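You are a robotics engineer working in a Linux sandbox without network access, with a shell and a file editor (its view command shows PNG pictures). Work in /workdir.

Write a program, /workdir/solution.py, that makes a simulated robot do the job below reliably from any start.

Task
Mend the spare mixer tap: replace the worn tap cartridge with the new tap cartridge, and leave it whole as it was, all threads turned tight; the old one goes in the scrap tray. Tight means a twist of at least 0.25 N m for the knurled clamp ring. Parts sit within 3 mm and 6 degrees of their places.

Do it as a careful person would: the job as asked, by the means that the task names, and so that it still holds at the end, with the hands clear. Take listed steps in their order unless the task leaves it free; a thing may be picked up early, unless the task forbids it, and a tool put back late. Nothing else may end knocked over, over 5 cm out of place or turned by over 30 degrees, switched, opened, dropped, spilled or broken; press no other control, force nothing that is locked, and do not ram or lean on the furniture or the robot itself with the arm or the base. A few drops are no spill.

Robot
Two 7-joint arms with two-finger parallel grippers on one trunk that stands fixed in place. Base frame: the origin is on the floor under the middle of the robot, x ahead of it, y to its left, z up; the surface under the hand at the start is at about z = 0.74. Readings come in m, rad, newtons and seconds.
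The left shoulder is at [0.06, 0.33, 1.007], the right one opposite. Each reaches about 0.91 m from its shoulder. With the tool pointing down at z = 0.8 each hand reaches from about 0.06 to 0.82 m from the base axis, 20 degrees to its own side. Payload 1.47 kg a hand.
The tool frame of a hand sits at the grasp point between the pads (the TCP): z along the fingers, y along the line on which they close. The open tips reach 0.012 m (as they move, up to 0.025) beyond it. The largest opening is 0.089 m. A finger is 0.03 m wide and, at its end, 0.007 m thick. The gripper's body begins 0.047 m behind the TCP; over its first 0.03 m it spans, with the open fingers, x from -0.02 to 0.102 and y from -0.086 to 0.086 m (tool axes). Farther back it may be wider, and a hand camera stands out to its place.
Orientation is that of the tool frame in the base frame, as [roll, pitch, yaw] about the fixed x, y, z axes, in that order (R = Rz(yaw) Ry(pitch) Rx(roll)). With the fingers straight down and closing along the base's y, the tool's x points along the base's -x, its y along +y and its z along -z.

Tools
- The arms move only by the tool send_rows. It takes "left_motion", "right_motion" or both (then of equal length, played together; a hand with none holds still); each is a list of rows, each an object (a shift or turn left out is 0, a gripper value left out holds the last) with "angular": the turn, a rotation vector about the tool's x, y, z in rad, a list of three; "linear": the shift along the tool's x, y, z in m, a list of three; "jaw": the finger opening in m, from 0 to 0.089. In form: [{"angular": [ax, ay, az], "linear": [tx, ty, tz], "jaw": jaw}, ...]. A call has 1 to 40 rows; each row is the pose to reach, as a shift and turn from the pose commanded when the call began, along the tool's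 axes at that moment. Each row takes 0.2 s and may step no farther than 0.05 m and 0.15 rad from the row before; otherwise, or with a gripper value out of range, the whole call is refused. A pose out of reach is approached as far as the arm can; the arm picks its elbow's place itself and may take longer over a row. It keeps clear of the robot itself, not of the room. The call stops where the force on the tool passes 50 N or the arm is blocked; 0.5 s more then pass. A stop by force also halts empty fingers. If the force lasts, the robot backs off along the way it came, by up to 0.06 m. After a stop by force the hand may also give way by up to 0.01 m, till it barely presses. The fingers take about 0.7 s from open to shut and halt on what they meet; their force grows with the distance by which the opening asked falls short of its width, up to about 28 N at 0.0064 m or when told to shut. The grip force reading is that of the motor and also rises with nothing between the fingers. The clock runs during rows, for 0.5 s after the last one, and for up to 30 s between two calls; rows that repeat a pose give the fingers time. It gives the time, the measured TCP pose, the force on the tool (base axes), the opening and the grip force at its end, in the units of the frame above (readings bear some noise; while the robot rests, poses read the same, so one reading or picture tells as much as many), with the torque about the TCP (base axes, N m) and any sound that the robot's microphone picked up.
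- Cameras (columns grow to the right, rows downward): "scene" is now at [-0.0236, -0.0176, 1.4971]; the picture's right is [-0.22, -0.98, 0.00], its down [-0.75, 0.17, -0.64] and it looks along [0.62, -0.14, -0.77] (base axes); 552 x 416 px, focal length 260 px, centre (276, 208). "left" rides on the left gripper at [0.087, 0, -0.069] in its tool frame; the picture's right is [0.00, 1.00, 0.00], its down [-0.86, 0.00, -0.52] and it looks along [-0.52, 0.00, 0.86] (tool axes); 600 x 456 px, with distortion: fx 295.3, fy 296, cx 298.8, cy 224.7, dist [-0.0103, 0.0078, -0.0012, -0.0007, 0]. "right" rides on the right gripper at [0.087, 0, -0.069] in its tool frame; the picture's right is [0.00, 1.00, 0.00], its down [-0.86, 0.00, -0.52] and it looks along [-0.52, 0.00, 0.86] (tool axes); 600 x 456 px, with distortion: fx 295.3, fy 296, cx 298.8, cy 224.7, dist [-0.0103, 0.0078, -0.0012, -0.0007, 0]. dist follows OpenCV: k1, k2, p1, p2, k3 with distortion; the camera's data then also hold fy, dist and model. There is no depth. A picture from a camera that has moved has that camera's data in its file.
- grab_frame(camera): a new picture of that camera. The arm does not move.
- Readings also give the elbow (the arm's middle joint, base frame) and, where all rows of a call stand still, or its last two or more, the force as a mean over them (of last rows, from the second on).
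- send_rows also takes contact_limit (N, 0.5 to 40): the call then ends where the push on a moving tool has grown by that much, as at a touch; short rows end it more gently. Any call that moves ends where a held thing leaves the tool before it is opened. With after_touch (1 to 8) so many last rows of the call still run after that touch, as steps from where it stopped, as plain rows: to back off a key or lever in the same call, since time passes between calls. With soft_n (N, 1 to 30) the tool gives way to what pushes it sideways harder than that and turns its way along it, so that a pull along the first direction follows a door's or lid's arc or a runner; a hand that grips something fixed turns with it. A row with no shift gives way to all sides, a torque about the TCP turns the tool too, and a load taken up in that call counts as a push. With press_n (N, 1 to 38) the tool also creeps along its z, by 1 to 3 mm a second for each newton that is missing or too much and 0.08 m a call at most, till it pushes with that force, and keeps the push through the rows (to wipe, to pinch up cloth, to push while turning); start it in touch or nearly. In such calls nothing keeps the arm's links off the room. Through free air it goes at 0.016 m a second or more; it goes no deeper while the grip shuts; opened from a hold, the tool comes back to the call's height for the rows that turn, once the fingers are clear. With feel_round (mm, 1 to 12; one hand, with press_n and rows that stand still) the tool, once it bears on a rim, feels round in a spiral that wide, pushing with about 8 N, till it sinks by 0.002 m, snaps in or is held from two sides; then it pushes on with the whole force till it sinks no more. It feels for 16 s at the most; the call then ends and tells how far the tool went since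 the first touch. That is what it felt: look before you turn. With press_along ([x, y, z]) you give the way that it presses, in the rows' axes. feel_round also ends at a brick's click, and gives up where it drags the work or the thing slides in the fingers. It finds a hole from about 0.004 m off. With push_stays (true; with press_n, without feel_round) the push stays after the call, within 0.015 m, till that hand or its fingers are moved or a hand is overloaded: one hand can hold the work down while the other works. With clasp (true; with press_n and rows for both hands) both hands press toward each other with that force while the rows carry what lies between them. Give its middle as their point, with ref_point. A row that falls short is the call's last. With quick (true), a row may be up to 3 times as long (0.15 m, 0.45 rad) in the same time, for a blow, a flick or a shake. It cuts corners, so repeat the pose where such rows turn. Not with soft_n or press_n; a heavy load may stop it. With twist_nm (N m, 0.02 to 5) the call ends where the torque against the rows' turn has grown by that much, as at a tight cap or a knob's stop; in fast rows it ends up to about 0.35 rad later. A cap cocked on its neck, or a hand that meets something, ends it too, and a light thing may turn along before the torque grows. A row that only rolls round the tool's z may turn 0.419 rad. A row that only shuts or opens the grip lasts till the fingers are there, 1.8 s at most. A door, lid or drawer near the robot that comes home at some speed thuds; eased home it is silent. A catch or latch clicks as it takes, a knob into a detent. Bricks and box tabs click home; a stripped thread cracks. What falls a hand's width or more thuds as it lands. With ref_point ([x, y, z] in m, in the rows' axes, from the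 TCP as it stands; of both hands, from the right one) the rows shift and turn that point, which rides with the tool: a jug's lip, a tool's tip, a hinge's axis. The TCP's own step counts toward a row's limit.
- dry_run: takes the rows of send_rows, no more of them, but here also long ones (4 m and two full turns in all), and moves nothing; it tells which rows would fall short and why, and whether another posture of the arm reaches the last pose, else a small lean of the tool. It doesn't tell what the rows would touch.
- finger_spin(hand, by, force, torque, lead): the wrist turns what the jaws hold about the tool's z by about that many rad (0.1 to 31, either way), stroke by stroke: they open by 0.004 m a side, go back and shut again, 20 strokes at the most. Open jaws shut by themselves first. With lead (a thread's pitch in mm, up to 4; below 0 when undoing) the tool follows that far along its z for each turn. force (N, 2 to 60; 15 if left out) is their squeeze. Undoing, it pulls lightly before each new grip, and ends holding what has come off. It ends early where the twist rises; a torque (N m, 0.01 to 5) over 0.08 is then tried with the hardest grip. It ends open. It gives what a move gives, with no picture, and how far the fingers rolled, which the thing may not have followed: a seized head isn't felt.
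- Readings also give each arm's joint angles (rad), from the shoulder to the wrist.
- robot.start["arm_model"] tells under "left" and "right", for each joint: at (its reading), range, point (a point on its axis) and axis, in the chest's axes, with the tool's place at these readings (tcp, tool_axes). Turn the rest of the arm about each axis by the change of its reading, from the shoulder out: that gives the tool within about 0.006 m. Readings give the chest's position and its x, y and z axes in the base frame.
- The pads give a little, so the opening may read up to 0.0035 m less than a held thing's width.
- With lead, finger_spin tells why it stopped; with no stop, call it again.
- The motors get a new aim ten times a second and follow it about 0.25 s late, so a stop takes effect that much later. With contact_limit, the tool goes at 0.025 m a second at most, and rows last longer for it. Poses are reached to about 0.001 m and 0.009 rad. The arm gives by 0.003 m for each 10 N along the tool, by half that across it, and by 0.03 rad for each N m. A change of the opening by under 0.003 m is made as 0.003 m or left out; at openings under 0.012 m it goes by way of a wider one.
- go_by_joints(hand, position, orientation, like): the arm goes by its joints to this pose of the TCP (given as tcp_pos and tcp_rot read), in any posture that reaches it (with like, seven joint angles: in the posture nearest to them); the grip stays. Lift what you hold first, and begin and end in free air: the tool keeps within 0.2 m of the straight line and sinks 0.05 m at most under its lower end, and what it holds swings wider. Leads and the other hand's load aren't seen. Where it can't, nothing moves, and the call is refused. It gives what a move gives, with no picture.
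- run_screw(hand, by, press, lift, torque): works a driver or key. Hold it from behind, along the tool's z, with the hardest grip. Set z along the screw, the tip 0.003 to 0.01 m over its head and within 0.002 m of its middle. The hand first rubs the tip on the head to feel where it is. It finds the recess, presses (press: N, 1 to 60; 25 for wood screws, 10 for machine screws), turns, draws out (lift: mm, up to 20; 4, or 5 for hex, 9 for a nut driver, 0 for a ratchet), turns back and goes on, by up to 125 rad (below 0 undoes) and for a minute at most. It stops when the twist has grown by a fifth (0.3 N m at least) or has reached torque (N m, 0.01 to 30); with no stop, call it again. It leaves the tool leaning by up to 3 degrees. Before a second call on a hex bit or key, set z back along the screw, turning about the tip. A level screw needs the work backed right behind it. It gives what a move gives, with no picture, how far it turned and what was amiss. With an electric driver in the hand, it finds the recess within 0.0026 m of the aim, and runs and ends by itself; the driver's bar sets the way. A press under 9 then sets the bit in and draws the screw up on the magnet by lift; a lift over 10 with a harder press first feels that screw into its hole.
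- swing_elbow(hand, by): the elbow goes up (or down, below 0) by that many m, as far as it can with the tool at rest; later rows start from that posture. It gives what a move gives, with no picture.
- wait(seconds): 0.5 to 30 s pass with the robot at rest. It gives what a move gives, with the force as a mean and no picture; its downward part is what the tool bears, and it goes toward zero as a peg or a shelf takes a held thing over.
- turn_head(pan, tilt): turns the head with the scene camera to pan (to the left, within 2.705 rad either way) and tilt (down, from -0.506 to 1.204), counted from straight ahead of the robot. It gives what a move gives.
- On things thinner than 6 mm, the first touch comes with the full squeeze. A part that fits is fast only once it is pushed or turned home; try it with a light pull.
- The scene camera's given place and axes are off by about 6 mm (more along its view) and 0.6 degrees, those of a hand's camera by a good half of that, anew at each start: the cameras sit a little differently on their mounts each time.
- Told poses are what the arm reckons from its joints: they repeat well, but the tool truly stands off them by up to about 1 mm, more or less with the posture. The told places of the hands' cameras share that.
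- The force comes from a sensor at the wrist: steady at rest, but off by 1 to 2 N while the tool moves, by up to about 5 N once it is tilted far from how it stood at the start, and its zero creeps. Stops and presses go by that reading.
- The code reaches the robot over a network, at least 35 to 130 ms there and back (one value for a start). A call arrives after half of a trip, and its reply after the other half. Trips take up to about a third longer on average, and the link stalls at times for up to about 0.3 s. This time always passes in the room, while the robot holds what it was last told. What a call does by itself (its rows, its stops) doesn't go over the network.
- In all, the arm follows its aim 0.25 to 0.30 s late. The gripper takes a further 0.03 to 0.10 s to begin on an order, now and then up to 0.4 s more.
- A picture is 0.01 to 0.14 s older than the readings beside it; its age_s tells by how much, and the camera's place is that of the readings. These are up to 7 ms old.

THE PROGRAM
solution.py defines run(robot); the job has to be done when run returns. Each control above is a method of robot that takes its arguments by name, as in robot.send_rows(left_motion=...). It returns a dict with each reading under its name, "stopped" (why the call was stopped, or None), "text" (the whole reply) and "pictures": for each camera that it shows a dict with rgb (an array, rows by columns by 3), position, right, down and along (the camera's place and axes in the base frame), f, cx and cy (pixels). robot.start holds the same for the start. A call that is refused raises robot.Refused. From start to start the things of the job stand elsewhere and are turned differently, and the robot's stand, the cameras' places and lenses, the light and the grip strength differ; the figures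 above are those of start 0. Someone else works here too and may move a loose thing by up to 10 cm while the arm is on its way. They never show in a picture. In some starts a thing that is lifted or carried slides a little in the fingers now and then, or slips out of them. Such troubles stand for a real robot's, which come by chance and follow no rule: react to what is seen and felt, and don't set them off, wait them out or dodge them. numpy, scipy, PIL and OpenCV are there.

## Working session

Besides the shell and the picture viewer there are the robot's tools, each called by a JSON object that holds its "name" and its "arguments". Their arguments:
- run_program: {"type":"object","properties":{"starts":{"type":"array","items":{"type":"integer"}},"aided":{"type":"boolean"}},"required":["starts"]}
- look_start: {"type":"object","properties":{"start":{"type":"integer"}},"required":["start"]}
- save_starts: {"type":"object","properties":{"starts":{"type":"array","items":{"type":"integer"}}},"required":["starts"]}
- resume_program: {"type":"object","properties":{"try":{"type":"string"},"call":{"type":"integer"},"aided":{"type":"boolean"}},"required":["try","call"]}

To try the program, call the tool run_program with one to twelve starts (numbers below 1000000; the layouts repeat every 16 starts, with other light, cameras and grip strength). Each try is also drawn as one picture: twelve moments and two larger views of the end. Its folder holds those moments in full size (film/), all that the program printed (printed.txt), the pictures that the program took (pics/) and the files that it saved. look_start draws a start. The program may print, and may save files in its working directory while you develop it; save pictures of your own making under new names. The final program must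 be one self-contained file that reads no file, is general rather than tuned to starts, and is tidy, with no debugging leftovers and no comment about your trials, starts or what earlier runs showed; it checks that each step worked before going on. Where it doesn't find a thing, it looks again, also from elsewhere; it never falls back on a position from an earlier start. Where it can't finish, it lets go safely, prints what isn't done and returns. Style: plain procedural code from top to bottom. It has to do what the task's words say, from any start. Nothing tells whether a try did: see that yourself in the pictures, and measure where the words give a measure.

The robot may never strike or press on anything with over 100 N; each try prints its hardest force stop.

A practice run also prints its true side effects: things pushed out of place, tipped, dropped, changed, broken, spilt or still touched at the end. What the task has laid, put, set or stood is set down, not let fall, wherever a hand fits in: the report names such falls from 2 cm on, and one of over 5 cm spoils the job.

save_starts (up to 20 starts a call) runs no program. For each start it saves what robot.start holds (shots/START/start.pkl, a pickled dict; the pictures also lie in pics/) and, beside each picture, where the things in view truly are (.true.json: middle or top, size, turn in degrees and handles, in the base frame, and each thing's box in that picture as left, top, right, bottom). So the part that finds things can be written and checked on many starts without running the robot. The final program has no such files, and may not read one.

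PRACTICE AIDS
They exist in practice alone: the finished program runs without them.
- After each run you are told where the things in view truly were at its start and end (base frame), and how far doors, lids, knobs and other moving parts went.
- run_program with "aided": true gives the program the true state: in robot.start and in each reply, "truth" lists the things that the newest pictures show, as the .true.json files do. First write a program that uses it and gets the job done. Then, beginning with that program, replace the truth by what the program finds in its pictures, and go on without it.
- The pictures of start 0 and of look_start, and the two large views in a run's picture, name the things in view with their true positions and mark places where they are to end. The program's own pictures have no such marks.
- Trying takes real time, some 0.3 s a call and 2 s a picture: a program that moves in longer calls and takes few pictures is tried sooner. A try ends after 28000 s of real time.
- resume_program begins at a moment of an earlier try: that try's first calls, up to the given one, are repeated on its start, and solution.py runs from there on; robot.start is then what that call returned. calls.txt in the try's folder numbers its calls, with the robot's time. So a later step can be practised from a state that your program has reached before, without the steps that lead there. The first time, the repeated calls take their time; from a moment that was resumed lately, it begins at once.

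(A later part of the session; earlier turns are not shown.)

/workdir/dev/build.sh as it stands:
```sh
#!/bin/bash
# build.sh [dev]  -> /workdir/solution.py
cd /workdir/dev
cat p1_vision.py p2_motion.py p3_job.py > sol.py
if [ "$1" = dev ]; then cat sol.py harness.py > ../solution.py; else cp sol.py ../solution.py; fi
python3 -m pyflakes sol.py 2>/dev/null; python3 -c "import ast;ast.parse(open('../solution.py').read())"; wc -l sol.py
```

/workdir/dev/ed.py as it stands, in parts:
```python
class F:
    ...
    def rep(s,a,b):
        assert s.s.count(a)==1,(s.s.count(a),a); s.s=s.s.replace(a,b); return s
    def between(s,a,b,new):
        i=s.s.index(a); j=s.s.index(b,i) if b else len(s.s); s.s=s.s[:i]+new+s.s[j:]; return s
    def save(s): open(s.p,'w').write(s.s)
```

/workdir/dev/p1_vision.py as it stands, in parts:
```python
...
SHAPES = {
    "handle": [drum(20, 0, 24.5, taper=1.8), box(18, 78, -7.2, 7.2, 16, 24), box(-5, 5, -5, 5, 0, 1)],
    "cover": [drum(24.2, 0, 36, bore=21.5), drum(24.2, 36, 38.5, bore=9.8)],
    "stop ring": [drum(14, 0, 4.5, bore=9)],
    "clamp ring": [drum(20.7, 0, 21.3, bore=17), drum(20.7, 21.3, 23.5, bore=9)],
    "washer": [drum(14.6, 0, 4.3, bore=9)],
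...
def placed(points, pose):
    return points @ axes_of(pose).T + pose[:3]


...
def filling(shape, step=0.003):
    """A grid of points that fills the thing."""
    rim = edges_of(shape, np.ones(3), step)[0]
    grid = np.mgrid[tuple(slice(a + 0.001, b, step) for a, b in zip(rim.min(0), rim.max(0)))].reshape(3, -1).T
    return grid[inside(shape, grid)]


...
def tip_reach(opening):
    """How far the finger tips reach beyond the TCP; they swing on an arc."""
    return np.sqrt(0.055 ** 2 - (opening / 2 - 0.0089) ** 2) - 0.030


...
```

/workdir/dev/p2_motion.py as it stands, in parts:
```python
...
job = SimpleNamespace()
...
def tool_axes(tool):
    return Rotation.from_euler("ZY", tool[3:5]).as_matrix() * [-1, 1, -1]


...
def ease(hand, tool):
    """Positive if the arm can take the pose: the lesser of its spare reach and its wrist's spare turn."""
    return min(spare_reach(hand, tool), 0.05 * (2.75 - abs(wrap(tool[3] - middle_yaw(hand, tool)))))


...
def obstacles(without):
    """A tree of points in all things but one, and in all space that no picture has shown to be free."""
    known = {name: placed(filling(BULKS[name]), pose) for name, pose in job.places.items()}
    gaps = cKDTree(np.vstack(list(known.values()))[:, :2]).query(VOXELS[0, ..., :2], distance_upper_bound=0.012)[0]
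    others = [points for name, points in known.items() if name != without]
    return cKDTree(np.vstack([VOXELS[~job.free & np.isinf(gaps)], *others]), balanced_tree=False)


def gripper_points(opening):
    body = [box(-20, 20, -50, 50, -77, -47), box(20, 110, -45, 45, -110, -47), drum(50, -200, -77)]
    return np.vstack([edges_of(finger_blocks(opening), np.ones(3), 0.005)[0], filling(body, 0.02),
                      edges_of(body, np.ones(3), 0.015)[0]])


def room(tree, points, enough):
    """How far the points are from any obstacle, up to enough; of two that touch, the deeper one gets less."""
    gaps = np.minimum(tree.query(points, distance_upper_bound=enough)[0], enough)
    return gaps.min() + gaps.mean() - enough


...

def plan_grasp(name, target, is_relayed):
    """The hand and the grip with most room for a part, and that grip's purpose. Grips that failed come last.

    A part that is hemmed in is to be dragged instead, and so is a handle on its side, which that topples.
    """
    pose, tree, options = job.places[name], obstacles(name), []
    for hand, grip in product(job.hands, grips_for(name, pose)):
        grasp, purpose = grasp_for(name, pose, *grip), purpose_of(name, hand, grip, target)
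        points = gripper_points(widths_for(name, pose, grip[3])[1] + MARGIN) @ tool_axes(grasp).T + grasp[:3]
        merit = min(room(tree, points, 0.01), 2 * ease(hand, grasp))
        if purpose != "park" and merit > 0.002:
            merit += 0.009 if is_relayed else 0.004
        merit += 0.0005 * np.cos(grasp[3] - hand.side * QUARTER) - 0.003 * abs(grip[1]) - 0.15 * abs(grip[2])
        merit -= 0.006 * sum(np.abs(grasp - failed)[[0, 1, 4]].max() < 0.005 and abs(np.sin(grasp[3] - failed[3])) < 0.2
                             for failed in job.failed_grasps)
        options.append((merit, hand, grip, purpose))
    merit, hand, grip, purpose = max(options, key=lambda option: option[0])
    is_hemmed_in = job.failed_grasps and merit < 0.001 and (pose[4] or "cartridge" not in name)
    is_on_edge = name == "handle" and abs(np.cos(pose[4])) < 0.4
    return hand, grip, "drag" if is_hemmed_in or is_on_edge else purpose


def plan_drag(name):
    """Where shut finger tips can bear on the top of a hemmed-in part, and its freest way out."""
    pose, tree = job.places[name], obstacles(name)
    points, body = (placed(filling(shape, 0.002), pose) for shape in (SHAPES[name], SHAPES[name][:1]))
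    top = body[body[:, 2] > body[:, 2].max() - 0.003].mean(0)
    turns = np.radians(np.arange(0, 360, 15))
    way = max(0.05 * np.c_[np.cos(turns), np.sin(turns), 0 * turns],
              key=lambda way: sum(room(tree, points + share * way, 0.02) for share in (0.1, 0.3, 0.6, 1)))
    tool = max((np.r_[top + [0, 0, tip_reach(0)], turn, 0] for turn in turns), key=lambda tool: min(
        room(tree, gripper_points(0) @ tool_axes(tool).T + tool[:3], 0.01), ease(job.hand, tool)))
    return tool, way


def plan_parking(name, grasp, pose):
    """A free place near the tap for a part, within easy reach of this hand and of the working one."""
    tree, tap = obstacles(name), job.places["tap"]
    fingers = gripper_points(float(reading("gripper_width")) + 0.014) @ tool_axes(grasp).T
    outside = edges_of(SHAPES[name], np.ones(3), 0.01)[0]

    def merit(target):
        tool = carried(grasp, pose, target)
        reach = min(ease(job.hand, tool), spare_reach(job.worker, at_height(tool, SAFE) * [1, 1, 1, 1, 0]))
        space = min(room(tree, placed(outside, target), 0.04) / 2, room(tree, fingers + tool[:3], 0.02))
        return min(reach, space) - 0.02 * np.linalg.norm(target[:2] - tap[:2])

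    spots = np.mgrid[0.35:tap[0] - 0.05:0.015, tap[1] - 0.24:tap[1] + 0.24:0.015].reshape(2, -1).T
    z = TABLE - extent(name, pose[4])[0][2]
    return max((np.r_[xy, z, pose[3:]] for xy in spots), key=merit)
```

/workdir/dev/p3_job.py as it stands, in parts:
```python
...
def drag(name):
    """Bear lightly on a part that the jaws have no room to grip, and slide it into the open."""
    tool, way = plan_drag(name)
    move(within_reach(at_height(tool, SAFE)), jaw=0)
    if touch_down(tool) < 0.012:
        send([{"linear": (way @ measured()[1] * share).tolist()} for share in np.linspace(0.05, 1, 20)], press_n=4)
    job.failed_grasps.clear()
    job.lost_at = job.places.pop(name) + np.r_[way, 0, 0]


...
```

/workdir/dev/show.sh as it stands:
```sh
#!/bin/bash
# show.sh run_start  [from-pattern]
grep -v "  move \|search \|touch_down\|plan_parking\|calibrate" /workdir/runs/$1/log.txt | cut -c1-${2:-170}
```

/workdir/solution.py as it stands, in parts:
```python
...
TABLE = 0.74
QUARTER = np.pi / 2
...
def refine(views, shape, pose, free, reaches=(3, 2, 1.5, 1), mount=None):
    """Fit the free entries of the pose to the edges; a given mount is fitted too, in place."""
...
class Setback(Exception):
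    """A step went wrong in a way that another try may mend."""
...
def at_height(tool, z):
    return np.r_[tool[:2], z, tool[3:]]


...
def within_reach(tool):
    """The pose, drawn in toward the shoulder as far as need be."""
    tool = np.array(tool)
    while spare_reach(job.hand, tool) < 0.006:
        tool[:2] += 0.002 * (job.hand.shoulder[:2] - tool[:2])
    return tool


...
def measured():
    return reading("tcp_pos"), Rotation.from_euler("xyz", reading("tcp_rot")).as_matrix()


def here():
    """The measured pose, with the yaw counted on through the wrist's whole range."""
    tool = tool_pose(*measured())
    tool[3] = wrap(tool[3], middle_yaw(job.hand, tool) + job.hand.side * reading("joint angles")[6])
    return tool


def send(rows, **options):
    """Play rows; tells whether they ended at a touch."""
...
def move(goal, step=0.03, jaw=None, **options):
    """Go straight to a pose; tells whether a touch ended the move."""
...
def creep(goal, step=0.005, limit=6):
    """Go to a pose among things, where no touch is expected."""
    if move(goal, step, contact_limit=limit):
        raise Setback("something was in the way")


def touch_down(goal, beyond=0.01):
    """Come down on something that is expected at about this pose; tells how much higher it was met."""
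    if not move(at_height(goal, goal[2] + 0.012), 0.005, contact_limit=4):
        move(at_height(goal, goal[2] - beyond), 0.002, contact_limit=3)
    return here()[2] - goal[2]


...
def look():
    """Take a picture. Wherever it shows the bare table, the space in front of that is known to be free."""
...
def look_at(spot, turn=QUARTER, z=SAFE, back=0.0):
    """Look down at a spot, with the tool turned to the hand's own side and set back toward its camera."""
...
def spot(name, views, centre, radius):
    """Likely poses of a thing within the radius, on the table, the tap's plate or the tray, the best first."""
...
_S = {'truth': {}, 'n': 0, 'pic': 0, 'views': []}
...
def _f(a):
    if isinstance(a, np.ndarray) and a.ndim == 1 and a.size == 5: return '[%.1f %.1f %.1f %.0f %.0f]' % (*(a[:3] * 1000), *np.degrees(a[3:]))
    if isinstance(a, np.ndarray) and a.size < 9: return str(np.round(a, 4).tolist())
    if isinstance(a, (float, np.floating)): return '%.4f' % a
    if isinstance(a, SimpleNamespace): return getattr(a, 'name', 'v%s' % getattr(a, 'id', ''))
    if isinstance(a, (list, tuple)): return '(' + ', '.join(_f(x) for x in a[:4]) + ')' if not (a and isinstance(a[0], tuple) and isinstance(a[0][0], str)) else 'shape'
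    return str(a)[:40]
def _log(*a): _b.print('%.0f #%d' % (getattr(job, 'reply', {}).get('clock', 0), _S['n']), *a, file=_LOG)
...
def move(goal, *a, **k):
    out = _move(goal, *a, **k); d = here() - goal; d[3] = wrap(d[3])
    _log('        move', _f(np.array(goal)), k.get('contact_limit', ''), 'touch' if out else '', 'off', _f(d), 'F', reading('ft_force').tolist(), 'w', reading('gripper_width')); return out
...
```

View /workdir/runs/029_start55/film.png

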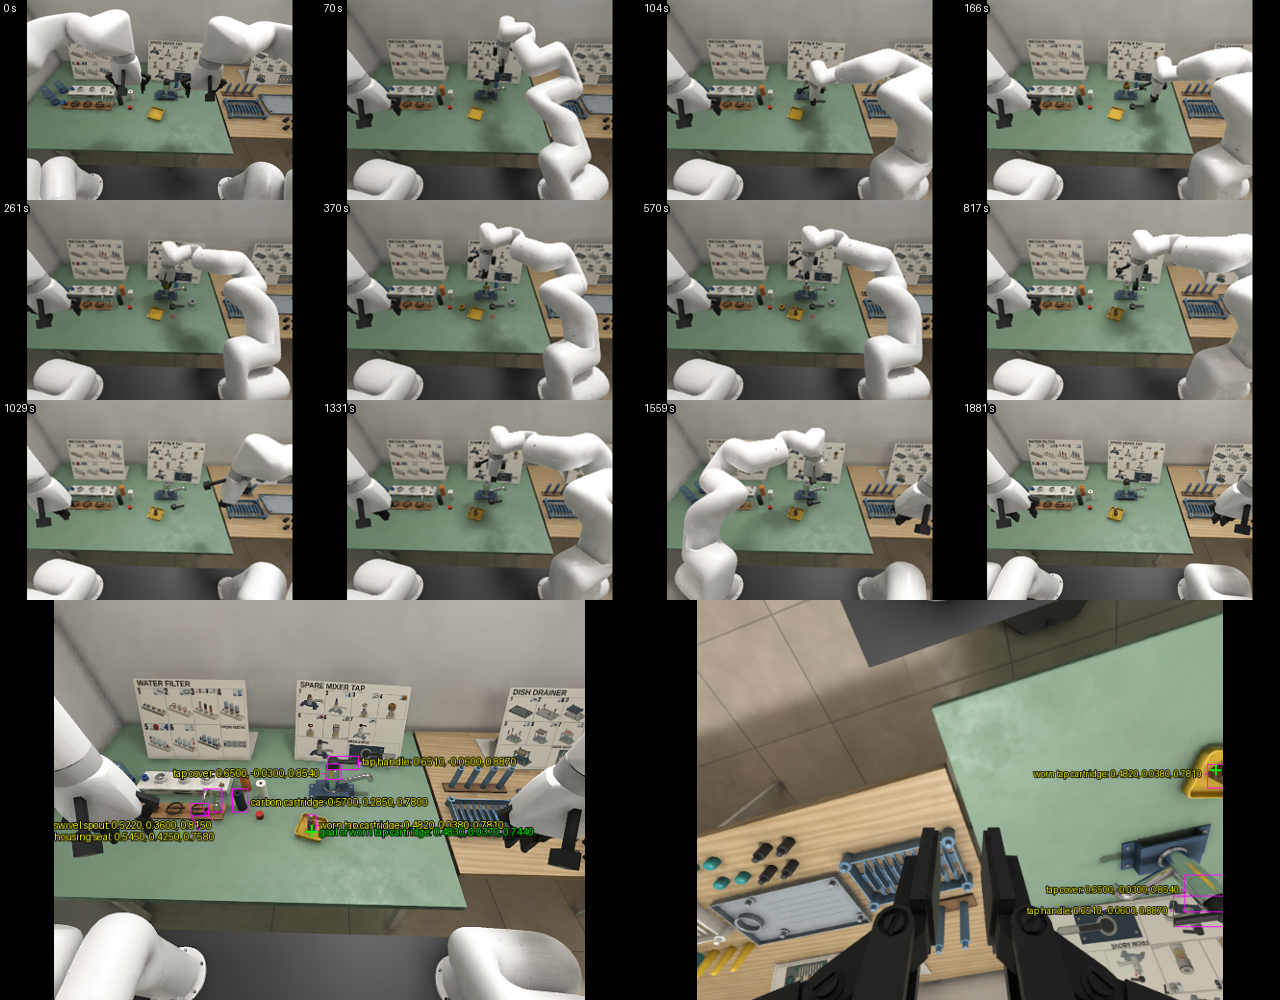

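```bash
cd /workdir; dev/show.sh 029_start55 200 | awk '$1>790' | grep -v "straighten" | head -150
```

```text
802 #341    >> heard: snap
807 #342    >> stopped in row 4 (right hand): the held thing left the tool; the commanded pose is now the measured one
810 #343  feel_top cover 32 -> 0.0002  
810 #343 put_on cover -> None  (2.7s)
812 #346  locate handle -> None [545.6 -74.3 740.0 269 0]ERR [-0.4 -0.3 0.0 -1 0] (2.7s)
812 #346  plan_grasp handle [650.3 -30.7 874.0 270 0] False -> (right, (0, 0, 0.0000, False), place)  
824 #350  recheck handle -> None v52 [545.6 -75.2 740.0 270 0]ERR [-0.4 -1.2 0.0 0 0] 
832 #355  lift handle [546.2 -75.7 740.0 270 0] -> None offset [-1.   0.4 29. ] 
832 #356    >> stopped in row 5 (right hand): the held thing left the tool; the commanded pose is now the measured one
834 #356 PRINT put on handle: it slipped out of the fingers
845 #363  feel_top handle -> -0.0104  
858 #372   inspect handle [535.7 -54.4 760.0 305 90] -> [536.5 -56.3 760.0 303 90]  (11.7s)
858 #372  locate handle -> None [536.5 -56.3 760.0 303 90]ERR [-4.5 30.7 32.0 -2 90] (14.1s)
875 #375  locate handle -> None [535.7 -54.6 760.0 305 90]ERR [-5.3 32.4 32.0 0 90] (2.7s)
875 #375  plan_grasp handle [650.3 -30.7 874.0 270 0] False -> (right, (0, 0, 0.0000, True), drag)  
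895 #381    press {'press_n': 4} [0.4791, -0.0462, 0.8037] [0.6, -0.2, 3.3]
900 #381  drag handle -> None  
946 #394   inspect handle [510.1 -74.8 760.0 298 90] -> [508.3 -75.0 760.8 300 113]  (11.1s)
946 #394  locate handle -> None [508.3 -75.0 760.8 300 113]ERR [-2.7 31.0 32.8 3 114] (32.9s)
946 #394  plan_grasp handle [650.3 -30.7 874.0 270 0] True -> (left, (3.1416, 0, -0.0000, True), drag)  
975 #401    press {'press_n': 4} [0.5499, -0.0803, 0.8041] [-1.6, 1.1, 5.1]
979 #401  drag handle -> None  
1003 #412   inspect handle [547.2 -77.2 760.0 294 90] -> [547.9 -77.9 760.0 297 90]  (20.0s)
1003 #412  locate handle -> None [547.9 -77.9 760.0 297 90]ERR [0.9 32.1 32.0 3 90] (22.5s)
1003 #412  plan_grasp handle [650.3 -30.7 874.0 270 0] True -> (left, (3.1416, 0, -0.0000, True), drag)  
1047 #420    press {'press_n': 4} [0.5636, -0.0412, 0.8041] [-0.9, -1.1, 5.2]
1052 #420  drag handle -> None  
1077 #431   inspect handle [572.8 -36.0 760.0 296 90] -> [572.9 -37.6 760.0 296 90]  (19.8s)
1077 #431  locate handle -> None [572.9 -37.6 760.0 296 90]ERR [0.9 31.4 32.0 2 90] (24.6s)
1077 #431  plan_grasp handle [650.3 -30.7 874.0 270 0] True -> (left, (3.1416, 0.3500, -0.0000, True), drag)  
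1120 #439    press {'press_n': 4} [0.5164, -0.0552, 0.8043] [0.4, 0.2, 2.6]
1125 #439  drag handle -> None  
1125 #439 PRINT put on handle: no grip takes it to its place
1146 #449  feel_top handle -> -0.0106  
1160 #458   inspect handle [524.8 -57.0 760.0 297 90] -> [524.9 -59.0 760.0 293 90]  (11.4s)
1160 #458  locate handle -> None [524.9 -59.0 760.0 293 90]ERR [0.9 31.0 32.0 -1 90] (13.9s)
1177 #461  locate handle -> None [524.9 -56.8 760.0 297 90]ERR [0.9 33.2 32.0 3 90] (2.5s)
1177 #461  plan_grasp handle [650.3 -30.7 874.0 270 0] False -> (left, (3.1416, 0, -0.0000, True), drag)  
1200 #468    press {'press_n': 4} [0.5664, -0.0619, 0.8042] [-1.5, 0.0, 5.3]
1204 #468  drag handle -> None  
1229 #479   inspect handle [571.7 -58.2 760.0 293 90] -> [571.4 -60.9 760.0 290 90]  (23.4s)
1229 #479  locate handle -> None [571.4 -60.9 760.0 290 90]ERR [3.4 31.1 32.0 -0 90] (28.4s)
1229 #479  plan_grasp handle [650.3 -30.7 874.0 270 0] True -> (right, (0, 0, 0.0000, True), drag)  
1264 #484    press {'press_n': 4} [0.5621, -0.0132, 0.8028] [0.3, -0.8, 2.9]
1268 #484  drag handle -> None  
1299 #494   inspect handle [592.5 -63.2 760.0 292 90] -> [592.9 -65.1 760.0 289 90]  (26.7s)
1299 #494  locate handle -> None [592.9 -65.1 760.0 289 90]ERR [3.9 30.9 32.0 -1 90] (39.1s)
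1299 #494  plan_grasp handle [650.3 -30.7 874.0 270 0] True -> (right, (0, 0, 0.0000, True), drag)  
1344 #500    press {'press_n': 4} [0.5352, -0.0676, 0.8038] [2.4, -1.0, 4.2]
1348 #500  drag handle -> None  
1364 #509   inspect handle [542.2 -62.9 760.0 293 90] -> [542.6 -64.8 760.0 290 90]  (20.9s)
1364 #509  locate handle -> None [542.6 -64.8 760.0 290 90]ERR [3.6 31.2 32.0 -0 90] (23.1s)
1364 #509  plan_grasp handle [650.3 -30.7 874.0 270 0] True -> (left, (3.1416, 0, -0.0000, True), drag)  
1408 #517    press {'press_n': 4} [0.5685, -0.0348, 0.8042] [-1.1, -0.6, 3.9]
1412 #517  drag handle -> None  
1412 #517 PRINT put on handle: no grip takes it to its place
1435 #527  feel_top handle -> -0.0088  
1450 #536   inspect handle [577.7 -37.5 760.0 293 90] -> [577.6 -39.6 760.0 290 90]  (22.3s)
1450 #536  locate handle -> None [577.6 -39.6 760.0 290 90]ERR [2.6 31.4 32.0 -0 90] (27.4s)
1478 #539  locate handle -> None [577.6 -37.2 760.0 293 90]ERR [2.6 33.8 32.0 3 90] (5.8s)
1478 #539  plan_grasp handle [650.3 -30.7 874.0 270 0] False -> (right, (0, -0.3500, 0.0000, True), drag)  
1497 #544    press {'press_n': 4} [0.5214, -0.0533, 0.8038] [1.7, -1.2, 3.3]
1502 #544  drag handle -> None  
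1518 #553   inspect handle [529.3 -50.1 760.0 294 90] -> [529.5 -52.0 760.0 291 90]  (10.9s)
1518 #553  locate handle -> None [529.5 -52.0 760.0 291 90]ERR [2.5 31.0 32.0 -1 90] (13.0s)
1518 #553  plan_grasp handle [650.3 -30.7 874.0 270 0] True -> (left, (3.1416, 0, -0.0000, True), drag)  
1551 #561    press {'press_n': 4} [0.5697, -0.0568, 0.8042] [-1.2, -0.2, 4.0]
1556 #561  drag handle -> None  
1582 #572   inspect handle [578.4 -50.5 760.0 295 90] -> [578.7 -52.7 760.0 291 90]  (25.4s)
1582 #572  locate handle -> None [578.7 -52.7 760.0 291 90]ERR [2.7 31.3 32.0 -1 90] (30.9s)
1582 #572  plan_grasp handle [650.3 -30.7 874.0 270 0] True -> (left, (3.1416, 0.3500, -0.0000, True), drag)  
1630 #580    press {'press_n': 4} [0.5689, -0.0062, 0.7975] [0.2, -0.2, -0.7]
1634 #580  drag handle -> None  
1667 #591   inspect handle [533.8 -70.4 764.5 271 180] -> [534.4 -71.5 764.5 271 180]  (11.6s)
1667 #591  locate handle -> None [534.4 -71.5 764.5 271 180]ERR [0.4 28.5 24.5 -0 180] (23.9s)
1667 #591  plan_grasp handle [650.3 -30.7 874.0 270 0] True -> (left, (3.1416, 0, -0.0000, False), hand over)  
1700 #598  recheck handle -> None v106 [534.4 -71.5 764.5 271 180]ERR [0.4 28.5 24.5 -0 180] 
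1710 #602  lift handle [534.4 -71.5 764.5 271 180] -> None offset [-0.1  0.2 13.5] 
1753 #616  hand_over -> None  
1768 #622 PRINT put on handle: no grip takes it to its place
1784 #629  feel_top handle -> -0.0100  
1796 #638   inspect handle [546.1 -75.0 740.0 275 0] -> [547.4 -76.4 740.0 277 0]  (21.2s)
1796 #638  locate handle -> None [547.4 -76.4 740.0 277 0]ERR [1.0 -1.1 0.0 -0 0] (23.8s)
1824 #641  locate handle -> None [546.5 -75.0 740.0 275 0]ERR [0.2 0.2 0.0 -2 0] (2.4s)
1824 #641  plan_grasp handle [650.3 -30.7 874.0 270 0] False -> (right, (3.1416, 0, -0.0000, False), place)  
1840 #646  recheck handle -> None v112 [546.2 -75.8 740.0 275 0]ERR [-0.2 -0.6 0.0 -2 0] 
1849 #651  lift handle [546.1 -75.4 740.0 275 0] -> None offset [-0.4  0.3 29.3] 
1876 #665  feel_top handle 15 -> 0.0001  
1876 #665 put_on handle -> None  (27.0s)
1876 #665 PRINT The tap is mended.
```

```bash
cd /workdir; for s in 50 53 54 55 56 57; do echo == $s; grep "feel_top" runs/029_start$s/log.txt | awk '{printf "%s ", $0; print ""}' | sed 's/^[0-9]* #[0-9]* *feel_top //' | tr '\n' ';' | cut -c1-600; echo; done
```

```text
== 50
handle -> 0.0000   ;cover -> 0.0000   ;stop ring -> 0.0000   ;clamp ring -> 0.0000   ;washer -> 0.0000   ;worn cartridge -> 0.0000   ;new cartridge 15 -> -0.0002   ;washer 15 -> 0.0001   ;clamp ring 15 -> 0.0000   ;stop ring 15 -> -0.0004   ;cover 32 -> -0.0001   ;handle 15 -> -0.0002   ;

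== 53
handle -> 0.0000   ;cover -> 0.0000   ;stop ring -> 0.0000   ;clamp ring -> 0.0000   ;washer -> 0.0000   ;worn cartridge -> 0.0000   ;new cartridge 15 -> 0.0000   ;washer 15 -> -0.0001   ;clamp ring 15 -> -0.0004   ;stop ring 15 -> 0.0003   ;cover 32 -> 0.0001   ;handle 15 -> -0.0001   ;

== 54
handle -> 0.0000   ;cover -> 0.0000   ;stop ring -> 0.0000   ;clamp ring -> 0.0000   ;washer -> 0.0000   ;worn cartridge -> 0.0000   ;new cartridge 15 -> 0.0003   ;washer 15 -> 0.0001   ;clamp ring 15 -> 0.0000   ;stop ring 15 -> -0.0002   ;cover 32 -> -0.0004   ;handle 15 -> 0.0001   ;

== 55
handle -> 0.0000   ;cover -> 0.0000   ;stop ring -> 0.0000   ;clamp ring -> 0.0000   ;washer -> 0.0000   ;washer -> -0.0048   ;worn cartridge -> 0.0000   ;new cartridge 15 -> 0.0003   ;washer 15 -> 0.0001   ;clamp ring 15 -> 0.0001   ;stop ring 15 -> 0.0001   ;cover 32 -> 0.0002   ;handle -> -0.0104   ;handle -> -0.0106   ;handle -> -0.0088   ;handle -> -0.0100   ;handle 15 -> 0.0001   ;

== 56
handle -> 0.0000   ;cover -> 0.0000   ;stop ring -> 0.0000   ;clamp ring -> 0.0000   ;washer -> 0.0000   ;worn cartridge -> 0.0000   ;new cartridge 15 -> 0.0001   ;washer 15 -> 0.0000   ;clamp ring 15 -> -0.0002   ;stop ring 15 -> 0.0000   ;cover 32 -> -0.0002   ;handle 15 -> -0.0001   ;

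== 57
handle -> 0.0000   ;cover -> 0.0000   ;stop ring -> 0.0000   ;clamp ring -> 0.0000   ;washer -> 0.0000   ;worn cartridge -> 0.0000   ;new cartridge 15 -> 0.0000   ;washer 15 -> -0.0001   ;clamp ring 15 -> 0.0000   ;stop ring 15 -> -0.0001   ;cover 32 -> 0.0000   ;handle 15 -> -0.0002   ;
```

```bash
cd /workdir/dev; cat mkresume.py; cat ed.py; grep -n "#37[0-5] " ../runs/029_start55/log.txt | cut -c1-150; grep -n "^ *37[0-6]" ../runs/029_start55/calls.txt | cut -c1-150; cat hook_drop.py; ls
```

```text
# mkresume.py run view 'python body' : appends a hook that restores the state as it was at that view
import sys,pickle,zlib,base64,numpy as np
run,vid,body=sys.argv[1],int(sys.argv[2]),sys.argv[3]
P=pickle.load(open(f'/workdir/runs/{run}/log.pkl','rb')); V={x['id']:x for x in P['views']}; l=V[vid]
st=pickle.load(open('/workdir/shots/0/start.pkl','rb'))
mounts={x['hand']:x['mount'].tolist() for x in P['views'] if x['id']<=vid}
sh={n:(np.array(l['r']['chest position'])+st['arm_model'][n]['point'][0]@np.array(l['r']['chest axes'])).tolist() for n in ('left','right')}
open('/workdir/solution.py','a').write(f'''
def _job(robot):
    import zlib, base64
    job.robot, job.reply, job.held, job.first_felt, job.failed_grasps, job.setbacks = robot, robot.start, None, {{}}, [], 0
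    job.free = np.unpackbits(np.frombuffer(zlib.decompress(base64.b64decode({base64.b64encode(zlib.compress(P['free'].tobytes()))!r})), np.uint8))[:VOXELS[..., 0].size].reshape(VOXELS.shape[:-1]).astype(bool)
    job.places = {{n: np.array(p) for n, p in { {n:p.tolist() for n,p in l['places'].items()} !r}.items()}}
    job.hands = [SimpleNamespace(name=n, side=s, mount=np.array({mounts!r}[n]), shoulder=np.array({sh!r}[n])) for n, s in (("left", 1), ("right", -1))]
    job.worker = job.hands[int(job.places['tap'][1] < 0)]; job.hand = job.hands[{int(l['hand']=='right')}]; job.lost_at = job.places['tap']
    {body}
_run = _job
''')
print('call',l['call'])
class F:
    def __init__(s,p): s.p=p; s.s=open(p).read()
    def rep(s,a,b):
        assert s.s.count(a)==1,(s.s.count(a),a); s.s=s.s.replace(a,b); return s
    def between(s,a,b,new):
        i=s.s.index(a); j=s.s.index(b,i) if b else len(s.s); s.s=s.s[:i]+new+s.s[j:]; return s
    def save(s): open(s.p,'w').write(s.s)
448:858 #371         move [535.7 -54.4 970.0 -270 0]   off [-0.2 0.2 0.1 -0 0] F [1.0, -0.8, 0.4] w 0.0202
449:858 #372       search handle v55 [(0.23, '[524.1 -62.0 740.0 298 0]')] []
450:858 #372       search handle v55 [(0.51, '[535.2 -54.3 760.0 305 90]')] []
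451:858 #372       search handle v55 [(0.28, '[522.4 -64.0 764.5 299 180]')] []
452:858 #372       search handle v55 [(0.37, '[515.2 -68.2 760.0 302 270]')] [0.04]
453:858 #372       search handle v56 [(0.32, '[525.0 -61.4 740.0 299 0]')] []
454:858 #372       search handle v56 [(0.48, '[536.9 -56.2 760.0 303 90]')] []
455:858 #372       search handle v56 [(0.31, '[523.1 -67.1 764.5 299 180]')] []
456:858 #372       search handle v56 [(0.41, '[536.6 -55.8 760.0 486 270]')] []
457:858 #372       search handle v57 [(0.32, '[525.7 -61.6 740.0 300 0]')] [0.04]
458:858 #372       search handle v57 [(0.47, '[535.7 -57.7 760.0 302 90]')] [0.11]
459:858 #372       search handle v57 [(0.29, '[527.3 -63.6 764.5 300 180]')] []
460:858 #372       search handle v57 [(0.29, '[514.2 -70.7 760.0 298 270]')] []
461:858 #372   inspect handle [535.7 -54.4 760.0 305 90] -> [536.5 -56.3 760.0 303 90]  (11.7s)
462:858 #372  locate handle -> None [536.5 -56.3 760.0 303 90]ERR [-4.5 30.7 32.0 -2 90] (14.1s)
463:875 #374         move [536.5 -56.3 970.0 -90 0]   off [-0.5 -0.9 -0.4 0 0] F [0.6, -0.7, 0.6] w 0.0202
464:875 #375       search handle v58 [(0.24, '[524.8 -66.1 740.0 300 0]')] []
465:875 #375       search handle v58 [(0.48, '[536.2 -53.9 760.0 308 90]')] []
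466:875 #375       search handle v58 [(0.27, '[523.5 -66.0 764.5 299 180]')] []
467:875 #375       search handle v58 [(0.32, '[514.2 -66.1 760.0 292 270]')] []
468:875 #375  locate handle -> None [535.7 -54.6 760.0 305 90]ERR [-5.3 32.4 32.0 0 90] (2.7s)
469:875 #375  plan_grasp handle [650.3 -30.7 874.0 270 0] False -> (right, (0, 0, 0.0000, True), drag)  
370:370 854.2 s grab_frame
371:371 857.6 s send_rows
372:372 857.7 s grab_frame
373:373 874.4 s send_rows
374:374 875.4 s send_rows
375:375 875.5 s grab_frame
376:376 884.0 s send_rows

# ---- practice only: let parts fall on their way, to exercise the recovery
_rng = np.random.default_rng()
_S['drop'] = None
_carry = carry_over
def carry_over(target):
    name = job.held.name
    if _S['drop'] != name: return _carry(target)
    _S['drop'] = None
    z = tool_at(at_height(target, 0.868 if "cartridge" in name else 0.908))[2]
    rise(z)
    goal = within_reach(at_height(tool_at(target), z)); start, (position, axes) = here(), measured()
    goal[3] = wrap(goal[3], middle_yaw(job.hand, goal))
    count = int(max(np.linalg.norm(goal[:3] - start[:3]) / 0.02, np.linalg.norm(goal[3:] - start[3:]) / 0.125)) + 1
    k = min(int(_rng.uniform(0.05, 0.9) * count), 30)
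    tools = list(np.linspace(start, goal, count + 1)[1:k + 3]); tools += [tools[-1]] * 5
    rows = [{"linear": (axes.T @ (tool[:3] - position)).tolist(), "angular": Rotation.from_matrix(axes.T @ tool_axes(tool)).as_rotvec().tolist(), **({'jaw': PARTS[name].width + 0.014 if i < k + 3 else 0} if i >= k else {})} for i, tool in enumerate(tools)]
    held, job.held = job.held, None
    send(rows); set_jaws(0); job.held = held
    _log('DROP', name)
    send([{}])
def _setup(robot):
    job.robot, job.reply, job.places, job.first_felt, job.held = robot, robot.start, {}, {}, None
    job.free = np.zeros(VOXELS.shape[:-1], bool)
    chest, chest_axes = np.array(robot.start["chest position"]), np.array(robot.start["chest axes"])
    job.hands = [SimpleNamespace(name=name, side=side, mount=np.zeros(6), shoulder=chest + robot.start["arm_model"][name]["point"][0] @ chest_axes) for name, side in (("left", 1), ("right", -1))]
    job.hand = job.hands[0]; job.failed_grasps = []
    persist(survey); persist(measure_tap); persist(locate, "tray"); persist(locate, "new cartridge")
def fetch(name):
    pick(name, seat_of(name)); park(); locate(name)
def _job(robot):
    _setup(robot)
    for name in ("handle", "cover", "stop ring", "clamp ring", "washer", "worn cartridge", "new cartridge"):
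        _S['drop'] = name if name in _DROPS else None
        try:
            if name != 'new cartridge': persist(take_off, name)
            if name == 'worn cartridge': persist(throw_out)
            elif name in _DROPS: persist(fetch, name)
            _log('RESULT', name, 'ok', _f(_true(name)))
        except Setback as e:
            _log('RESULT', name, 'FAILED', e); let_go()
        if name == 'handle': persist(measure_axis)
        if name == _DROPS[-1]: break
_run = _job
aided1.py
build.sh
crop.py
ds.py
ds2.py
ds3.py
e1.py
e2.py
e3.py
e4.py
e5.py
ed.py
edit1.py
edit2.py
edit3.py
edit4.py
edit5.py
edit6.py
edit7.py
harness.py
hook_data.py
hook_drop.py
lib0.py
mkresume.py
mont.py
mounts.pkl
o0.txt
o1.txt
p1.bak
p1_vision.py
p2.bak
p2_motion.py
p3.bak
p3_job.py
show.sh
slides.py
sol.py
solold.py
t1.py
t10.py
t11.py
t12.py
t13.py
t14.py
t15.py
t16.py
t17.py
t18.py
t19.py
t2.py
t20.py
t21.py
t22.py
t3.py
t4.py
t5.py
t6.py
t7.out
t7.py
t8.py
t9.py
vis0.py
vis1.py
```

```bash
cd /workdir/dev; mkdir -p bak7; cp p1_vision.py p2_motion.py p3_job.py bak7/; cat > edit8.py <<'EOF'
from ed import F
f=F('p2_motion.py')
f.rep('''def plan_grasp(name, target, is_relayed):
    """The hand and the grip with most room for a part, and that grip's purpose. Grips that failed come last.

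    A part that is hemmed in is to be dragged instead, and so is a handle on its side, which that topples.
    """
''','''def is_on_edge(name):
    return name == "handle" and abs(np.cos(job.places[name][4])) < 0.5


def plan_grasp(name, target, is_relayed):
    """The hand and the grip with most room for a part, and that grip's purpose. Grips that failed come last.

    A part that is hemmed in is to be dragged instead, and so is a handle on its edge.
    """
''')
f.rep('''    is_on_edge = name == "handle" and abs(np.cos(pose[4])) < 0.4
    return hand, grip, "drag" if is_hemmed_in or is_on_edge else purpose
''','''    return hand, grip, "drag" if is_hemmed_in or is_on_edge(name) else purpose
''')
f.between('def plan_drag(name):','def plan_parking','''def plan_drag(name):
    """Where shut finger tips can bear on the top of a part, and its freest way out.

    A handle on its edge is borne on at a rim and drawn along its axis, so that it topples, best onto its foot.
    """
    pose, tree = job.places[name], obstacles(name)
    points, body = (placed(filling(shape, 0.002), pose) for shape in (SHAPES[name], SHAPES[name][:1]))
    top = body[body[:, 2] > body[:, 2].max() - 0.003].mean(0)
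    turns = np.radians(np.arange(0, 360, 15))
    if is_on_edge(name):
        turns = pose[3] + np.array([0, np.pi]) + np.pi * (np.sin(pose[4]) < 0)
    way = max(0.05 * np.c_[-np.sin(turns), np.cos(turns), 0 * turns],
              key=lambda way: sum(room(tree, points + share * way, 0.015) for share in (0.1, 0.3, 0.6, 1)))
    top += 0.27 * way * is_on_edge(name) + [0, 0, tip_reach(0)]
    tool = max((np.r_[top, turn, 0] for turn in turns), key=lambda tool: min(
        room(tree, gripper_points(0) @ tool_axes(tool).T + tool[:3], 0.01), ease(job.hand, tool)))
    return tool, way


''')
f.save()
f=F('p3_job.py')
f.rep('"""Bear lightly on a part that the jaws have no room to grip, and slide it into the open."""','"""Bear lightly on a part that the jaws cannot grip as it lies, and slide it into the open or topple it."""')
f.save()
EOF
python3 edit8.py && ./build.sh dev && python3 mkresume.py 029_start55 58 'job.first_felt[0.901] = 0.0; job.places["handle"] = np.array([0.5357, -0.0546, 0.76, np.radians(305), QUARTER]); persist(put_on, "handle"); withdraw()'; grep -n "feel_top handle\|move.*917\|touch_down" ../runs/029_start55/log.txt | head -4
```

```text
1185 sol.py
call 375
55:88 #40   touch_down [650.5 -31.0 926.0 -90 0] -> 0.0000  
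57:89 #41  feel_top handle -> 0.0000  
65:109 #49  touch_down [545.0 -75.7 769.2 -91 0] 0.0600 -> -0.0008  
84:145 #70   touch_down [650.3 -30.7 898.7 -90 0] -> -0.0004  
```

{"name": "resume_program", "arguments": {"try": "029_start55", "call": 375, "aided": true}}

```text
start 55: the program ran to its end; ended at 1352 s after 147 calls; force stops 0; side effects: none; picture: runs/030_start55/film.png
truly, at the start (base frame, m): new tap cartridge middle [0.739, -0.109, 0.777], turned -97.0 degrees; tap handle middle [0.65, -0.06, 0.887], turned -90.0 degrees; tap cover middle [0.65, -0.03, 0.854], turned -90.0 degrees; tap scrap top [0.483, 0.037, 0.744], turned 73.0 degrees; scrap tray middle [0.483, 0.037, 0.751], turned 73.0 degrees; valve knob middle [0.53, 0.215, 0.751], turned -90.0 degrees; swivel spout middle [0.522, 0.36, 0.815], turned -90.0 degrees; carbon cartridge middle [0.57, 0.285, 0.78], turned -90.0 degrees; sediment cartridge middle [0.615, 0.215, 0.78], turned -90.0 degrees
truly, at the end (base frame, m): tap handle middle [0.65, -0.06, 0.887], turned -90.0 degrees; tap cover middle [0.65, -0.03, 0.854], turned -90.0 degrees; worn tap cartridge middle [0.482, 0.038, 0.781], turned -90.0 degrees; tap scrap top [0.483, 0.037, 0.744], turned 73.0 degrees; swivel spout middle [0.522, 0.36, 0.815], turned -90.0 degrees; housing seal middle [0.545, 0.425, 0.758], turned -90.0 degrees; carbon cartridge middle [0.57, 0.285, 0.78], turned -90.0 degrees
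1092 put on handle: no grip takes it to its place
```

```bash
cd /workdir; grep -v "search \|plan_parking\|calibrate" runs/030_start55/log.txt | cut -c1-190 | awk '$1<1010' | head -70; dev/show.sh 030_start55 180 | awk '$1>=1010'
```

```text
876 #1         move [535.7 -54.6 970.0 -90 0]   off [-0.1 0.7 0.8 -0 0] F [0.8, -0.7, 0.6] w 0.0202
876 #2  locate handle -> None [535.5 -54.3 760.0 305 90]ERR [-5.5 32.7 32.0 0 90] (2.3s)
876 #2  plan_grasp handle [650.3 -30.7 874.0 270 0] False -> (right, (0, 0, 0.0000, True), drag)  
880 #3         move [516.3 -67.8 970.0 305 0]   off [-0.1 -0.6 -0.1 0 0] F [0.8, -0.5, 0.4] w 0.0
888 #5         move [516.3 -67.8 813.6 305 0] 4  off [-0.4 0.0 -0.1 0 -0] F [1.2, -0.8, 0.5] w 0.0
890 #6         move [516.3 -67.8 791.6 305 0] 3 touch off [0.2 0.1 12.3 -0 -0] F [1.1, -0.7, 1.2] w 0.0
890 #6   touch_down [516.3 -67.8 801.6 305 0] -> 0.0023  
890 #7    press {'press_n': 4} [0.4754, -0.0972, 0.783] [1.3, -0.8, 0.5]
895 #7  drag handle -> None  
898 #8         move [475.4 -97.2 970.0 -55 -0]   off [0.8 0.0 -0.5 -0 0] F [1.0, -0.7, 0.1] w 0.0
900 #9         move [494.7 -83.2 970.0 -90 0]   off [0.2 -0.0 0.2 0 -0] F [0.8, -0.8, 0.4] w 0.0
916 #12         move [494.7 -83.2 970.0 -270 0]   off [0.0 -0.5 0.1 0 0] F [0.9, -0.8, 0.1] w 0.0
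928 #14         move [525.3 -63.5 970.0 -270 0]   off [-0.8 0.6 -0.2 0 -0] F [1.2, -1.1, 0.5] w 0.0
931 #16         move [525.3 -63.5 970.0 -180 0]   off [0.9 0.3 0.3 -0 0] F [1.1, -0.8, 0.2] w 0.0
935 #18         move [525.3 -63.5 970.0 -90 0]   off [-0.4 -0.2 -0.1 -0 -0] F [1.1, -0.4, 0.6] w 0.0
935 #19   inspect handle [525.3 -63.5 760.0 310 90] -> [526.9 -62.1 760.0 309 90]  (11.6s)
935 #19  locate handle -> None [526.9 -62.1 760.0 309 90]ERR [-10.1 27.9 32.0 1 114] (32.5s)
935 #19  plan_grasp handle [650.3 -30.7 874.0 270 0] True -> (right, (0, 0, 0.0000, True), drag)  
948 #20         move [529.7 -59.9 970.0 309 0]   off [-0.2 -0.2 -0.1 0 0] F [0.9, -0.8, 0.6] w 0.0
956 #22         move [529.7 -59.9 813.6 309 0] 4  off [-0.1 -0.2 0.2 -0 0] F [0.8, -0.7, 0.4] w 0.0
958 #23         move [529.7 -59.9 791.6 309 0] 3 touch off [0.5 0.4 9.0 -0 -0] F [1.2, -0.7, 0.9] w 0.0
958 #23   touch_down [529.7 -59.9 801.6 309 0] -> -0.0010  
958 #24    press {'press_n': 4} [0.5688, -0.0285, 0.7823] [1.0, -0.5, 0.4]
963 #24  drag handle -> None  
966 #25         move [568.8 -28.5 970.0 -51 -0]   off [-0.6 -0.5 0.1 -0 0] F [0.9, -0.6, 0.1] w 0.0
968 #26         move [565.6 -30.4 970.0 -90 0]   off [0.5 -0.4 0.2 0 0] F [0.9, -0.9, 0.2] w 0.0
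981 #28         move [533.0 -55.0 970.0 -90 0]   off [-0.8 0.5 -0.4 -0 -0] F [0.9, -0.6, 0.6] w 0.0
985 #30         move [533.0 -55.0 970.0 -180 0]   off [0.1 0.2 0.3 0 -0] F [1.1, -0.7, 0.5] w 0.0
988 #32         move [533.0 -55.0 970.0 -270 0]   off [0.4 -0.0 0.3 -0 -0] F [0.9, -0.9, 0.5] w 0.0
988 #33   inspect handle [533.0 -55.0 760.0 309 90] -> [534.0 -57.2 760.0 304 90]  (11.3s)
988 #33  locate handle -> None [534.0 -57.2 760.0 304 90]ERR [-5.0 30.8 32.0 -2 90] (23.7s)
988 #33  plan_grasp handle [650.3 -30.7 874.0 270 0] True -> (right, (0, 0, 0.0000, True), drag)  
1007 #35         move [514.5 -70.3 970.0 304 0]   off [0.2 0.0 -0.2 -0 0] F [1.3, -0.9, 0.3] w 0.0
1016 #39    press {'press_n': 4} [0.4731, -0.0979, 0.7817] [1.0, -1.0, 0.6]
1021 #39  drag handle -> None  
1063 #51   inspect handle [523.1 -63.9 760.0 311 90] -> [525.7 -61.2 759.9 311 112]  (13.0s)
1063 #51  locate handle -> None [525.7 -61.2 759.9 311 112]ERR [-9.3 29.8 31.9 2 114] (35.7s)
1063 #51  plan_grasp handle [650.3 -30.7 874.0 270 0] True -> (right, (0, 0, 0.0000, True), drag)  
1087 #56    press {'press_n': 4} [0.4707, -0.1096, 0.7767] [1.0, -1.2, 0.0]
1092 #56  drag handle -> None  
1092 #56 PRINT put on handle: no grip takes it to its place
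1104 #63  feel_top handle -> -0.0106  
1134 #75   inspect handle [507.4 -73.7 764.5 309 180] -> [507.7 -73.5 764.5 308 180]  (11.2s)
1134 #75  locate handle -> None [507.7 -73.5 764.5 308 180]ERR [-17.3 21.5 24.5 0 180] (23.4s)
1149 #77   straighten -> None  
1169 #82  locate handle -> None [507.4 -73.7 764.5 309 180]ERR [-17.6 21.3 24.5 1 180] (11.8s)
1169 #82  plan_grasp handle [650.3 -30.7 874.0 270 0] False -> (left, (3.1416, 0, -0.0000, False), hand over)  
1182 #85  straighten -> None  
1194 #89  recheck handle -> None v23 [507.4 -73.7 764.5 309 180]ERR [-17.6 21.3 24.5 1 180] 
1203 #93  lift handle [507.4 -73.7 764.5 309 180] -> None offset [ 0.7 -0.2 14.8] 
1244 #106  hand_over -> None  
1279 #122   inspect handle [545.8 -71.8 740.0 270 0] -> [547.0 -72.9 740.0 272 0]  (23.0s)
1279 #122  locate handle -> None [547.0 -72.9 740.0 272 0]ERR [1.1 -0.9 0.0 -0 0] (25.7s)
1279 #122  plan_grasp handle [650.3 -30.7 874.0 270 0] True -> (right, (0, 0, 0.0000, False), place)  
1316 #127  recheck handle -> None v28 [546.1 -72.8 740.0 271 0]ERR [0.2 -0.8 0.0 -1 0] 
1325 #132  lift handle [546.2 -73.1 740.0 271 0] -> None offset [-0.8  0.6 29.1] 
1347 #145  feel_top handle 15 -> 0.0001  
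1347 #145 put_on handle -> None  (62.8s)
```

```bash
cd /workdir/dev; cat > hook_top.py <<'EOF'

def _tp():
    move(within_reach(np.r_[here()[:2], 0.93, here()[3], 0])); look()
    t = _S['truth'].get('handle'); _log('TRUE', t and (t['centre'], t['yaw'], t['tilt'], t['foot_top_z']))
    return t
def _exp(pose, dirn, offset, length, nrows, press):
    """dirn +1 foot, -1 top"""
    u = np.array([-np.sin(pose[3]), np.cos(pose[3]), 0]) * dirn
    body = placed(filling(SHAPES['handle'][:1], 0.002), pose); top = body[body[:, 2] > body[:, 2].max() - 0.003].mean(0)
    tool = np.r_[top + u * offset + [0, 0, tip_reach(0)], pose[3], 0]
    move(within_reach(at_height(tool, 0.93)), jaw=0)
    touch_down(tool)
    way = u * length
    send([{"linear": (way @ measured()[1] * share).tolist()} for share in np.linspace(1 / nrows, 1, nrows)], press_n=press)
    _log('EXP', dirn, offset, length, nrows, press)
    t = _tp()
    if t and 60 < t['tilt'] < 130:
        p = pose.copy(); v = look_at(here(), QUARTER); p = spot('handle', [v], np.r_[t['centre']], 0.06)[0][1]
        p = refine([v], SHAPES['handle'], np.r_[p[:4], np.radians(t['tilt'])], [0, 1, 3]); _log('POSE', _f(p)); return p
    raise Setback('done')
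def _try(seq):
    p = np.array([0.5357, -0.0546, 0.76, np.radians(305), QUARTER])
    try:
        for a in seq: p = _exp(p, *a)
    except Setback as e: _log('END', e)
EOF
./build.sh dev; cat hook_top.py >> ../solution.py; python3 mkresume.py 029_start55 58 '_try([(-1, 0.0, 0.04, 20, 4), (1, 0.0, 0.003, 4, 4), (1, 0.012, 0.04, 40, 5), (1, 0.009, 0.04, 40, 5), (-1, 0.010, 0.05, 40, 5), (-1, 0.010, 0.05, 40, 5)])'
```

```text
1185 sol.py
call 375
```

{"name": "resume_program", "arguments": {"try": "029_start55", "call": 375, "aided": true}}

```text
start 55: the program ran to its end; ended at 937 s after 24 calls; force stops 0; side effects: none; picture: runs/031_start55/film.png
truly, at the start (base frame, m): new tap cartridge middle [0.739, -0.109, 0.777], turned -97.0 degrees; tap handle middle [0.65, -0.06, 0.887], turned -90.0 degrees; tap cover middle [0.65, -0.03, 0.854], turned -90.0 degrees; tap scrap top [0.483, 0.037, 0.744], turned 73.0 degrees; scrap tray middle [0.483, 0.037, 0.751], turned 73.0 degrees; valve knob middle [0.53, 0.215, 0.751], turned -90.0 degrees; swivel spout middle [0.522, 0.36, 0.815], turned -90.0 degrees; carbon cartridge middle [0.57, 0.285, 0.78], turned -90.0 degrees; sediment cartridge middle [0.615, 0.215, 0.78], turned -90.0 degrees
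truly, at the end (base frame, m): new tap cartridge middle [0.649, -0.029, 0.856], turned -91.0 degrees; heat stop ring middle [0.65, -0.029, 0.866], turned -90.0 degrees; tap handle middle [0.476, -0.128, 0.753], turned -43.0 degrees; tap cover middle [0.65, -0.03, 0.854], turned -90.0 degrees; worn tap cartridge middle [0.482, 0.038, 0.781], turned -90.0 degrees; tap scrap top [0.483, 0.037, 0.744], turned 73.0 degrees; scrap tray middle [0.483, 0.037, 0.751], turned 73.0 degrees; sediment cartridge middle [0.615, 0.215, 0.78], turned -90.0 degrees; valve knob middle [0.53, 0.215, 0.751], turned -90.0 degrees; carbon cartridge middle [0.57, 0.285, 0.78], turned -90.0 degrees; tap leaflet middle [0.9, -0.096, 0.873], turned -95.0 degrees; mineral cartridge middle [0.66, 0.285, 0.78], turned -90.0 degrees; swivel spout middle [0.522, 0.36, 0.815], turned -90.0 degrees; housing seal middle [0.545, 0.425, 0.758], turned -90.0 degrees
```

```bash
cd /workdir; r=$(ls -d runs/*_start55 | tail -1); grep "EXP\|TRUE\|POSE\|END\|press\|touch_down\|Error" $r/log.txt | cut -c1-190
```

```text
884 #3 touch_down [527.6 -60.3 801.6 305 0] -> 0.0023  
884 #4    press {'press_n': 4} [0.4955, -0.0832, 0.8038] [2.2, -0.1, 3.4]
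889 #4 EXP -1 0.0 0.04 20 4
891 #6 TRUE ([0.509, -0.109, 0.755], -55.0, 90, [0.728, 0.783])
894 #9 POSE [503.7 -77.2 760.0 306 90]
907 #12 touch_down [495.6 -83.0 801.6 306 0] -> 0.0021  
907 #13    press {'press_n': 4} [0.4983, -0.081, 0.8038] [-0.4, -1.9, 5.7]
909 #13 EXP 1 0.0 0.003 4 4
910 #15 TRUE ([0.513, -0.107, 0.755], -55.0, 90, [0.728, 0.783])
913 #18 POSE [506.6 -75.1 760.0 306 90]
926 #21 touch_down [508.3 -73.9 801.6 306 0] -> 0.0022  
926 #22    press {'press_n': 5} [0.5408, -0.051, 0.7643] [-1.4, -2.8, 5.6]
935 #22 EXP 1 0.012 0.04 40 5
937 #24 TRUE ([0.476, -0.128, 0.753], -43.0, 180, [0.74, 0.766])
937 #24 END done
```

```bash
cd /workdir/dev; grep -n -A16 "def tip_over" p3.bak solold.py edit*.py | head -60; grep -l tip_over ../runs/*/log.txt; grep -h -B3 -A6 "tip_over" ../runs/*/log.txt | grep -v search | cut -c1-170 | head -50
```

```text
edit5.py:37:F('p3_job.py').between('def tip_over','def drag','').rep('''        if purpose == "tip over":
edit5.py-38-            tip_over(job.lost_at)
edit5.py-39-''','').rep('''    for _ in range(4):
edit5.py-40-        locate(name)
edit5.py-41-        for other''','''    for relays in range(4):
edit5.py-42-        locate(name)
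edit5.py-43-        for other''').rep('plan_grasp(name, target)','plan_grasp(name, target, relays > 0)').save()
```

```bash
cd /workdir/dev; cat >> hook_top.py <<'EOF'
def _push(pose, dirn, height, length):
    u = np.array([-np.sin(pose[3]), np.cos(pose[3]), 0]) * dirn
    mid = placed(np.array([0, 0, 0.012]), pose)
    tool = np.r_[mid[:2] - u[:2] * 0.028, TABLE + height + tip_reach(0), pose[3], 0]
    move(within_reach(at_height(tool, 0.93)), jaw=0)
    creep(tool)
    creep(tool + np.r_[u * length, 0, 0], 0.004)
    _log('EXP push', dirn, height, length)
    t = _tp()
    if t and 60 < t['tilt'] < 130:
        p = pose.copy(); v = look_at(here(), QUARTER); p = spot('handle', [v], np.r_[t['centre']], 0.06)[0][1]
        p = refine([v], SHAPES['handle'], np.r_[p[:4], np.radians(t['tilt'])], [0, 1, 3]); _log('POSE', _f(p)); return p
    raise Setback('done')
def _try(seq):
    p = np.array([0.5357, -0.0546, 0.76, np.radians(305), QUARTER])
    try:
        for fn, *a in seq: p = fn(p, *a)
    except Setback as e: _log('END', e)
EOF
./build.sh dev; cat hook_top.py >> ../solution.py; python3 mkresume.py 029_start55 58 '_try([(_push, 1, 0.033, 0.05), (_push, -1, 0.033, 0.06), (_push, -1, 0.033, 0.06)])'
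```

```text
1185 sol.py
call 375
```

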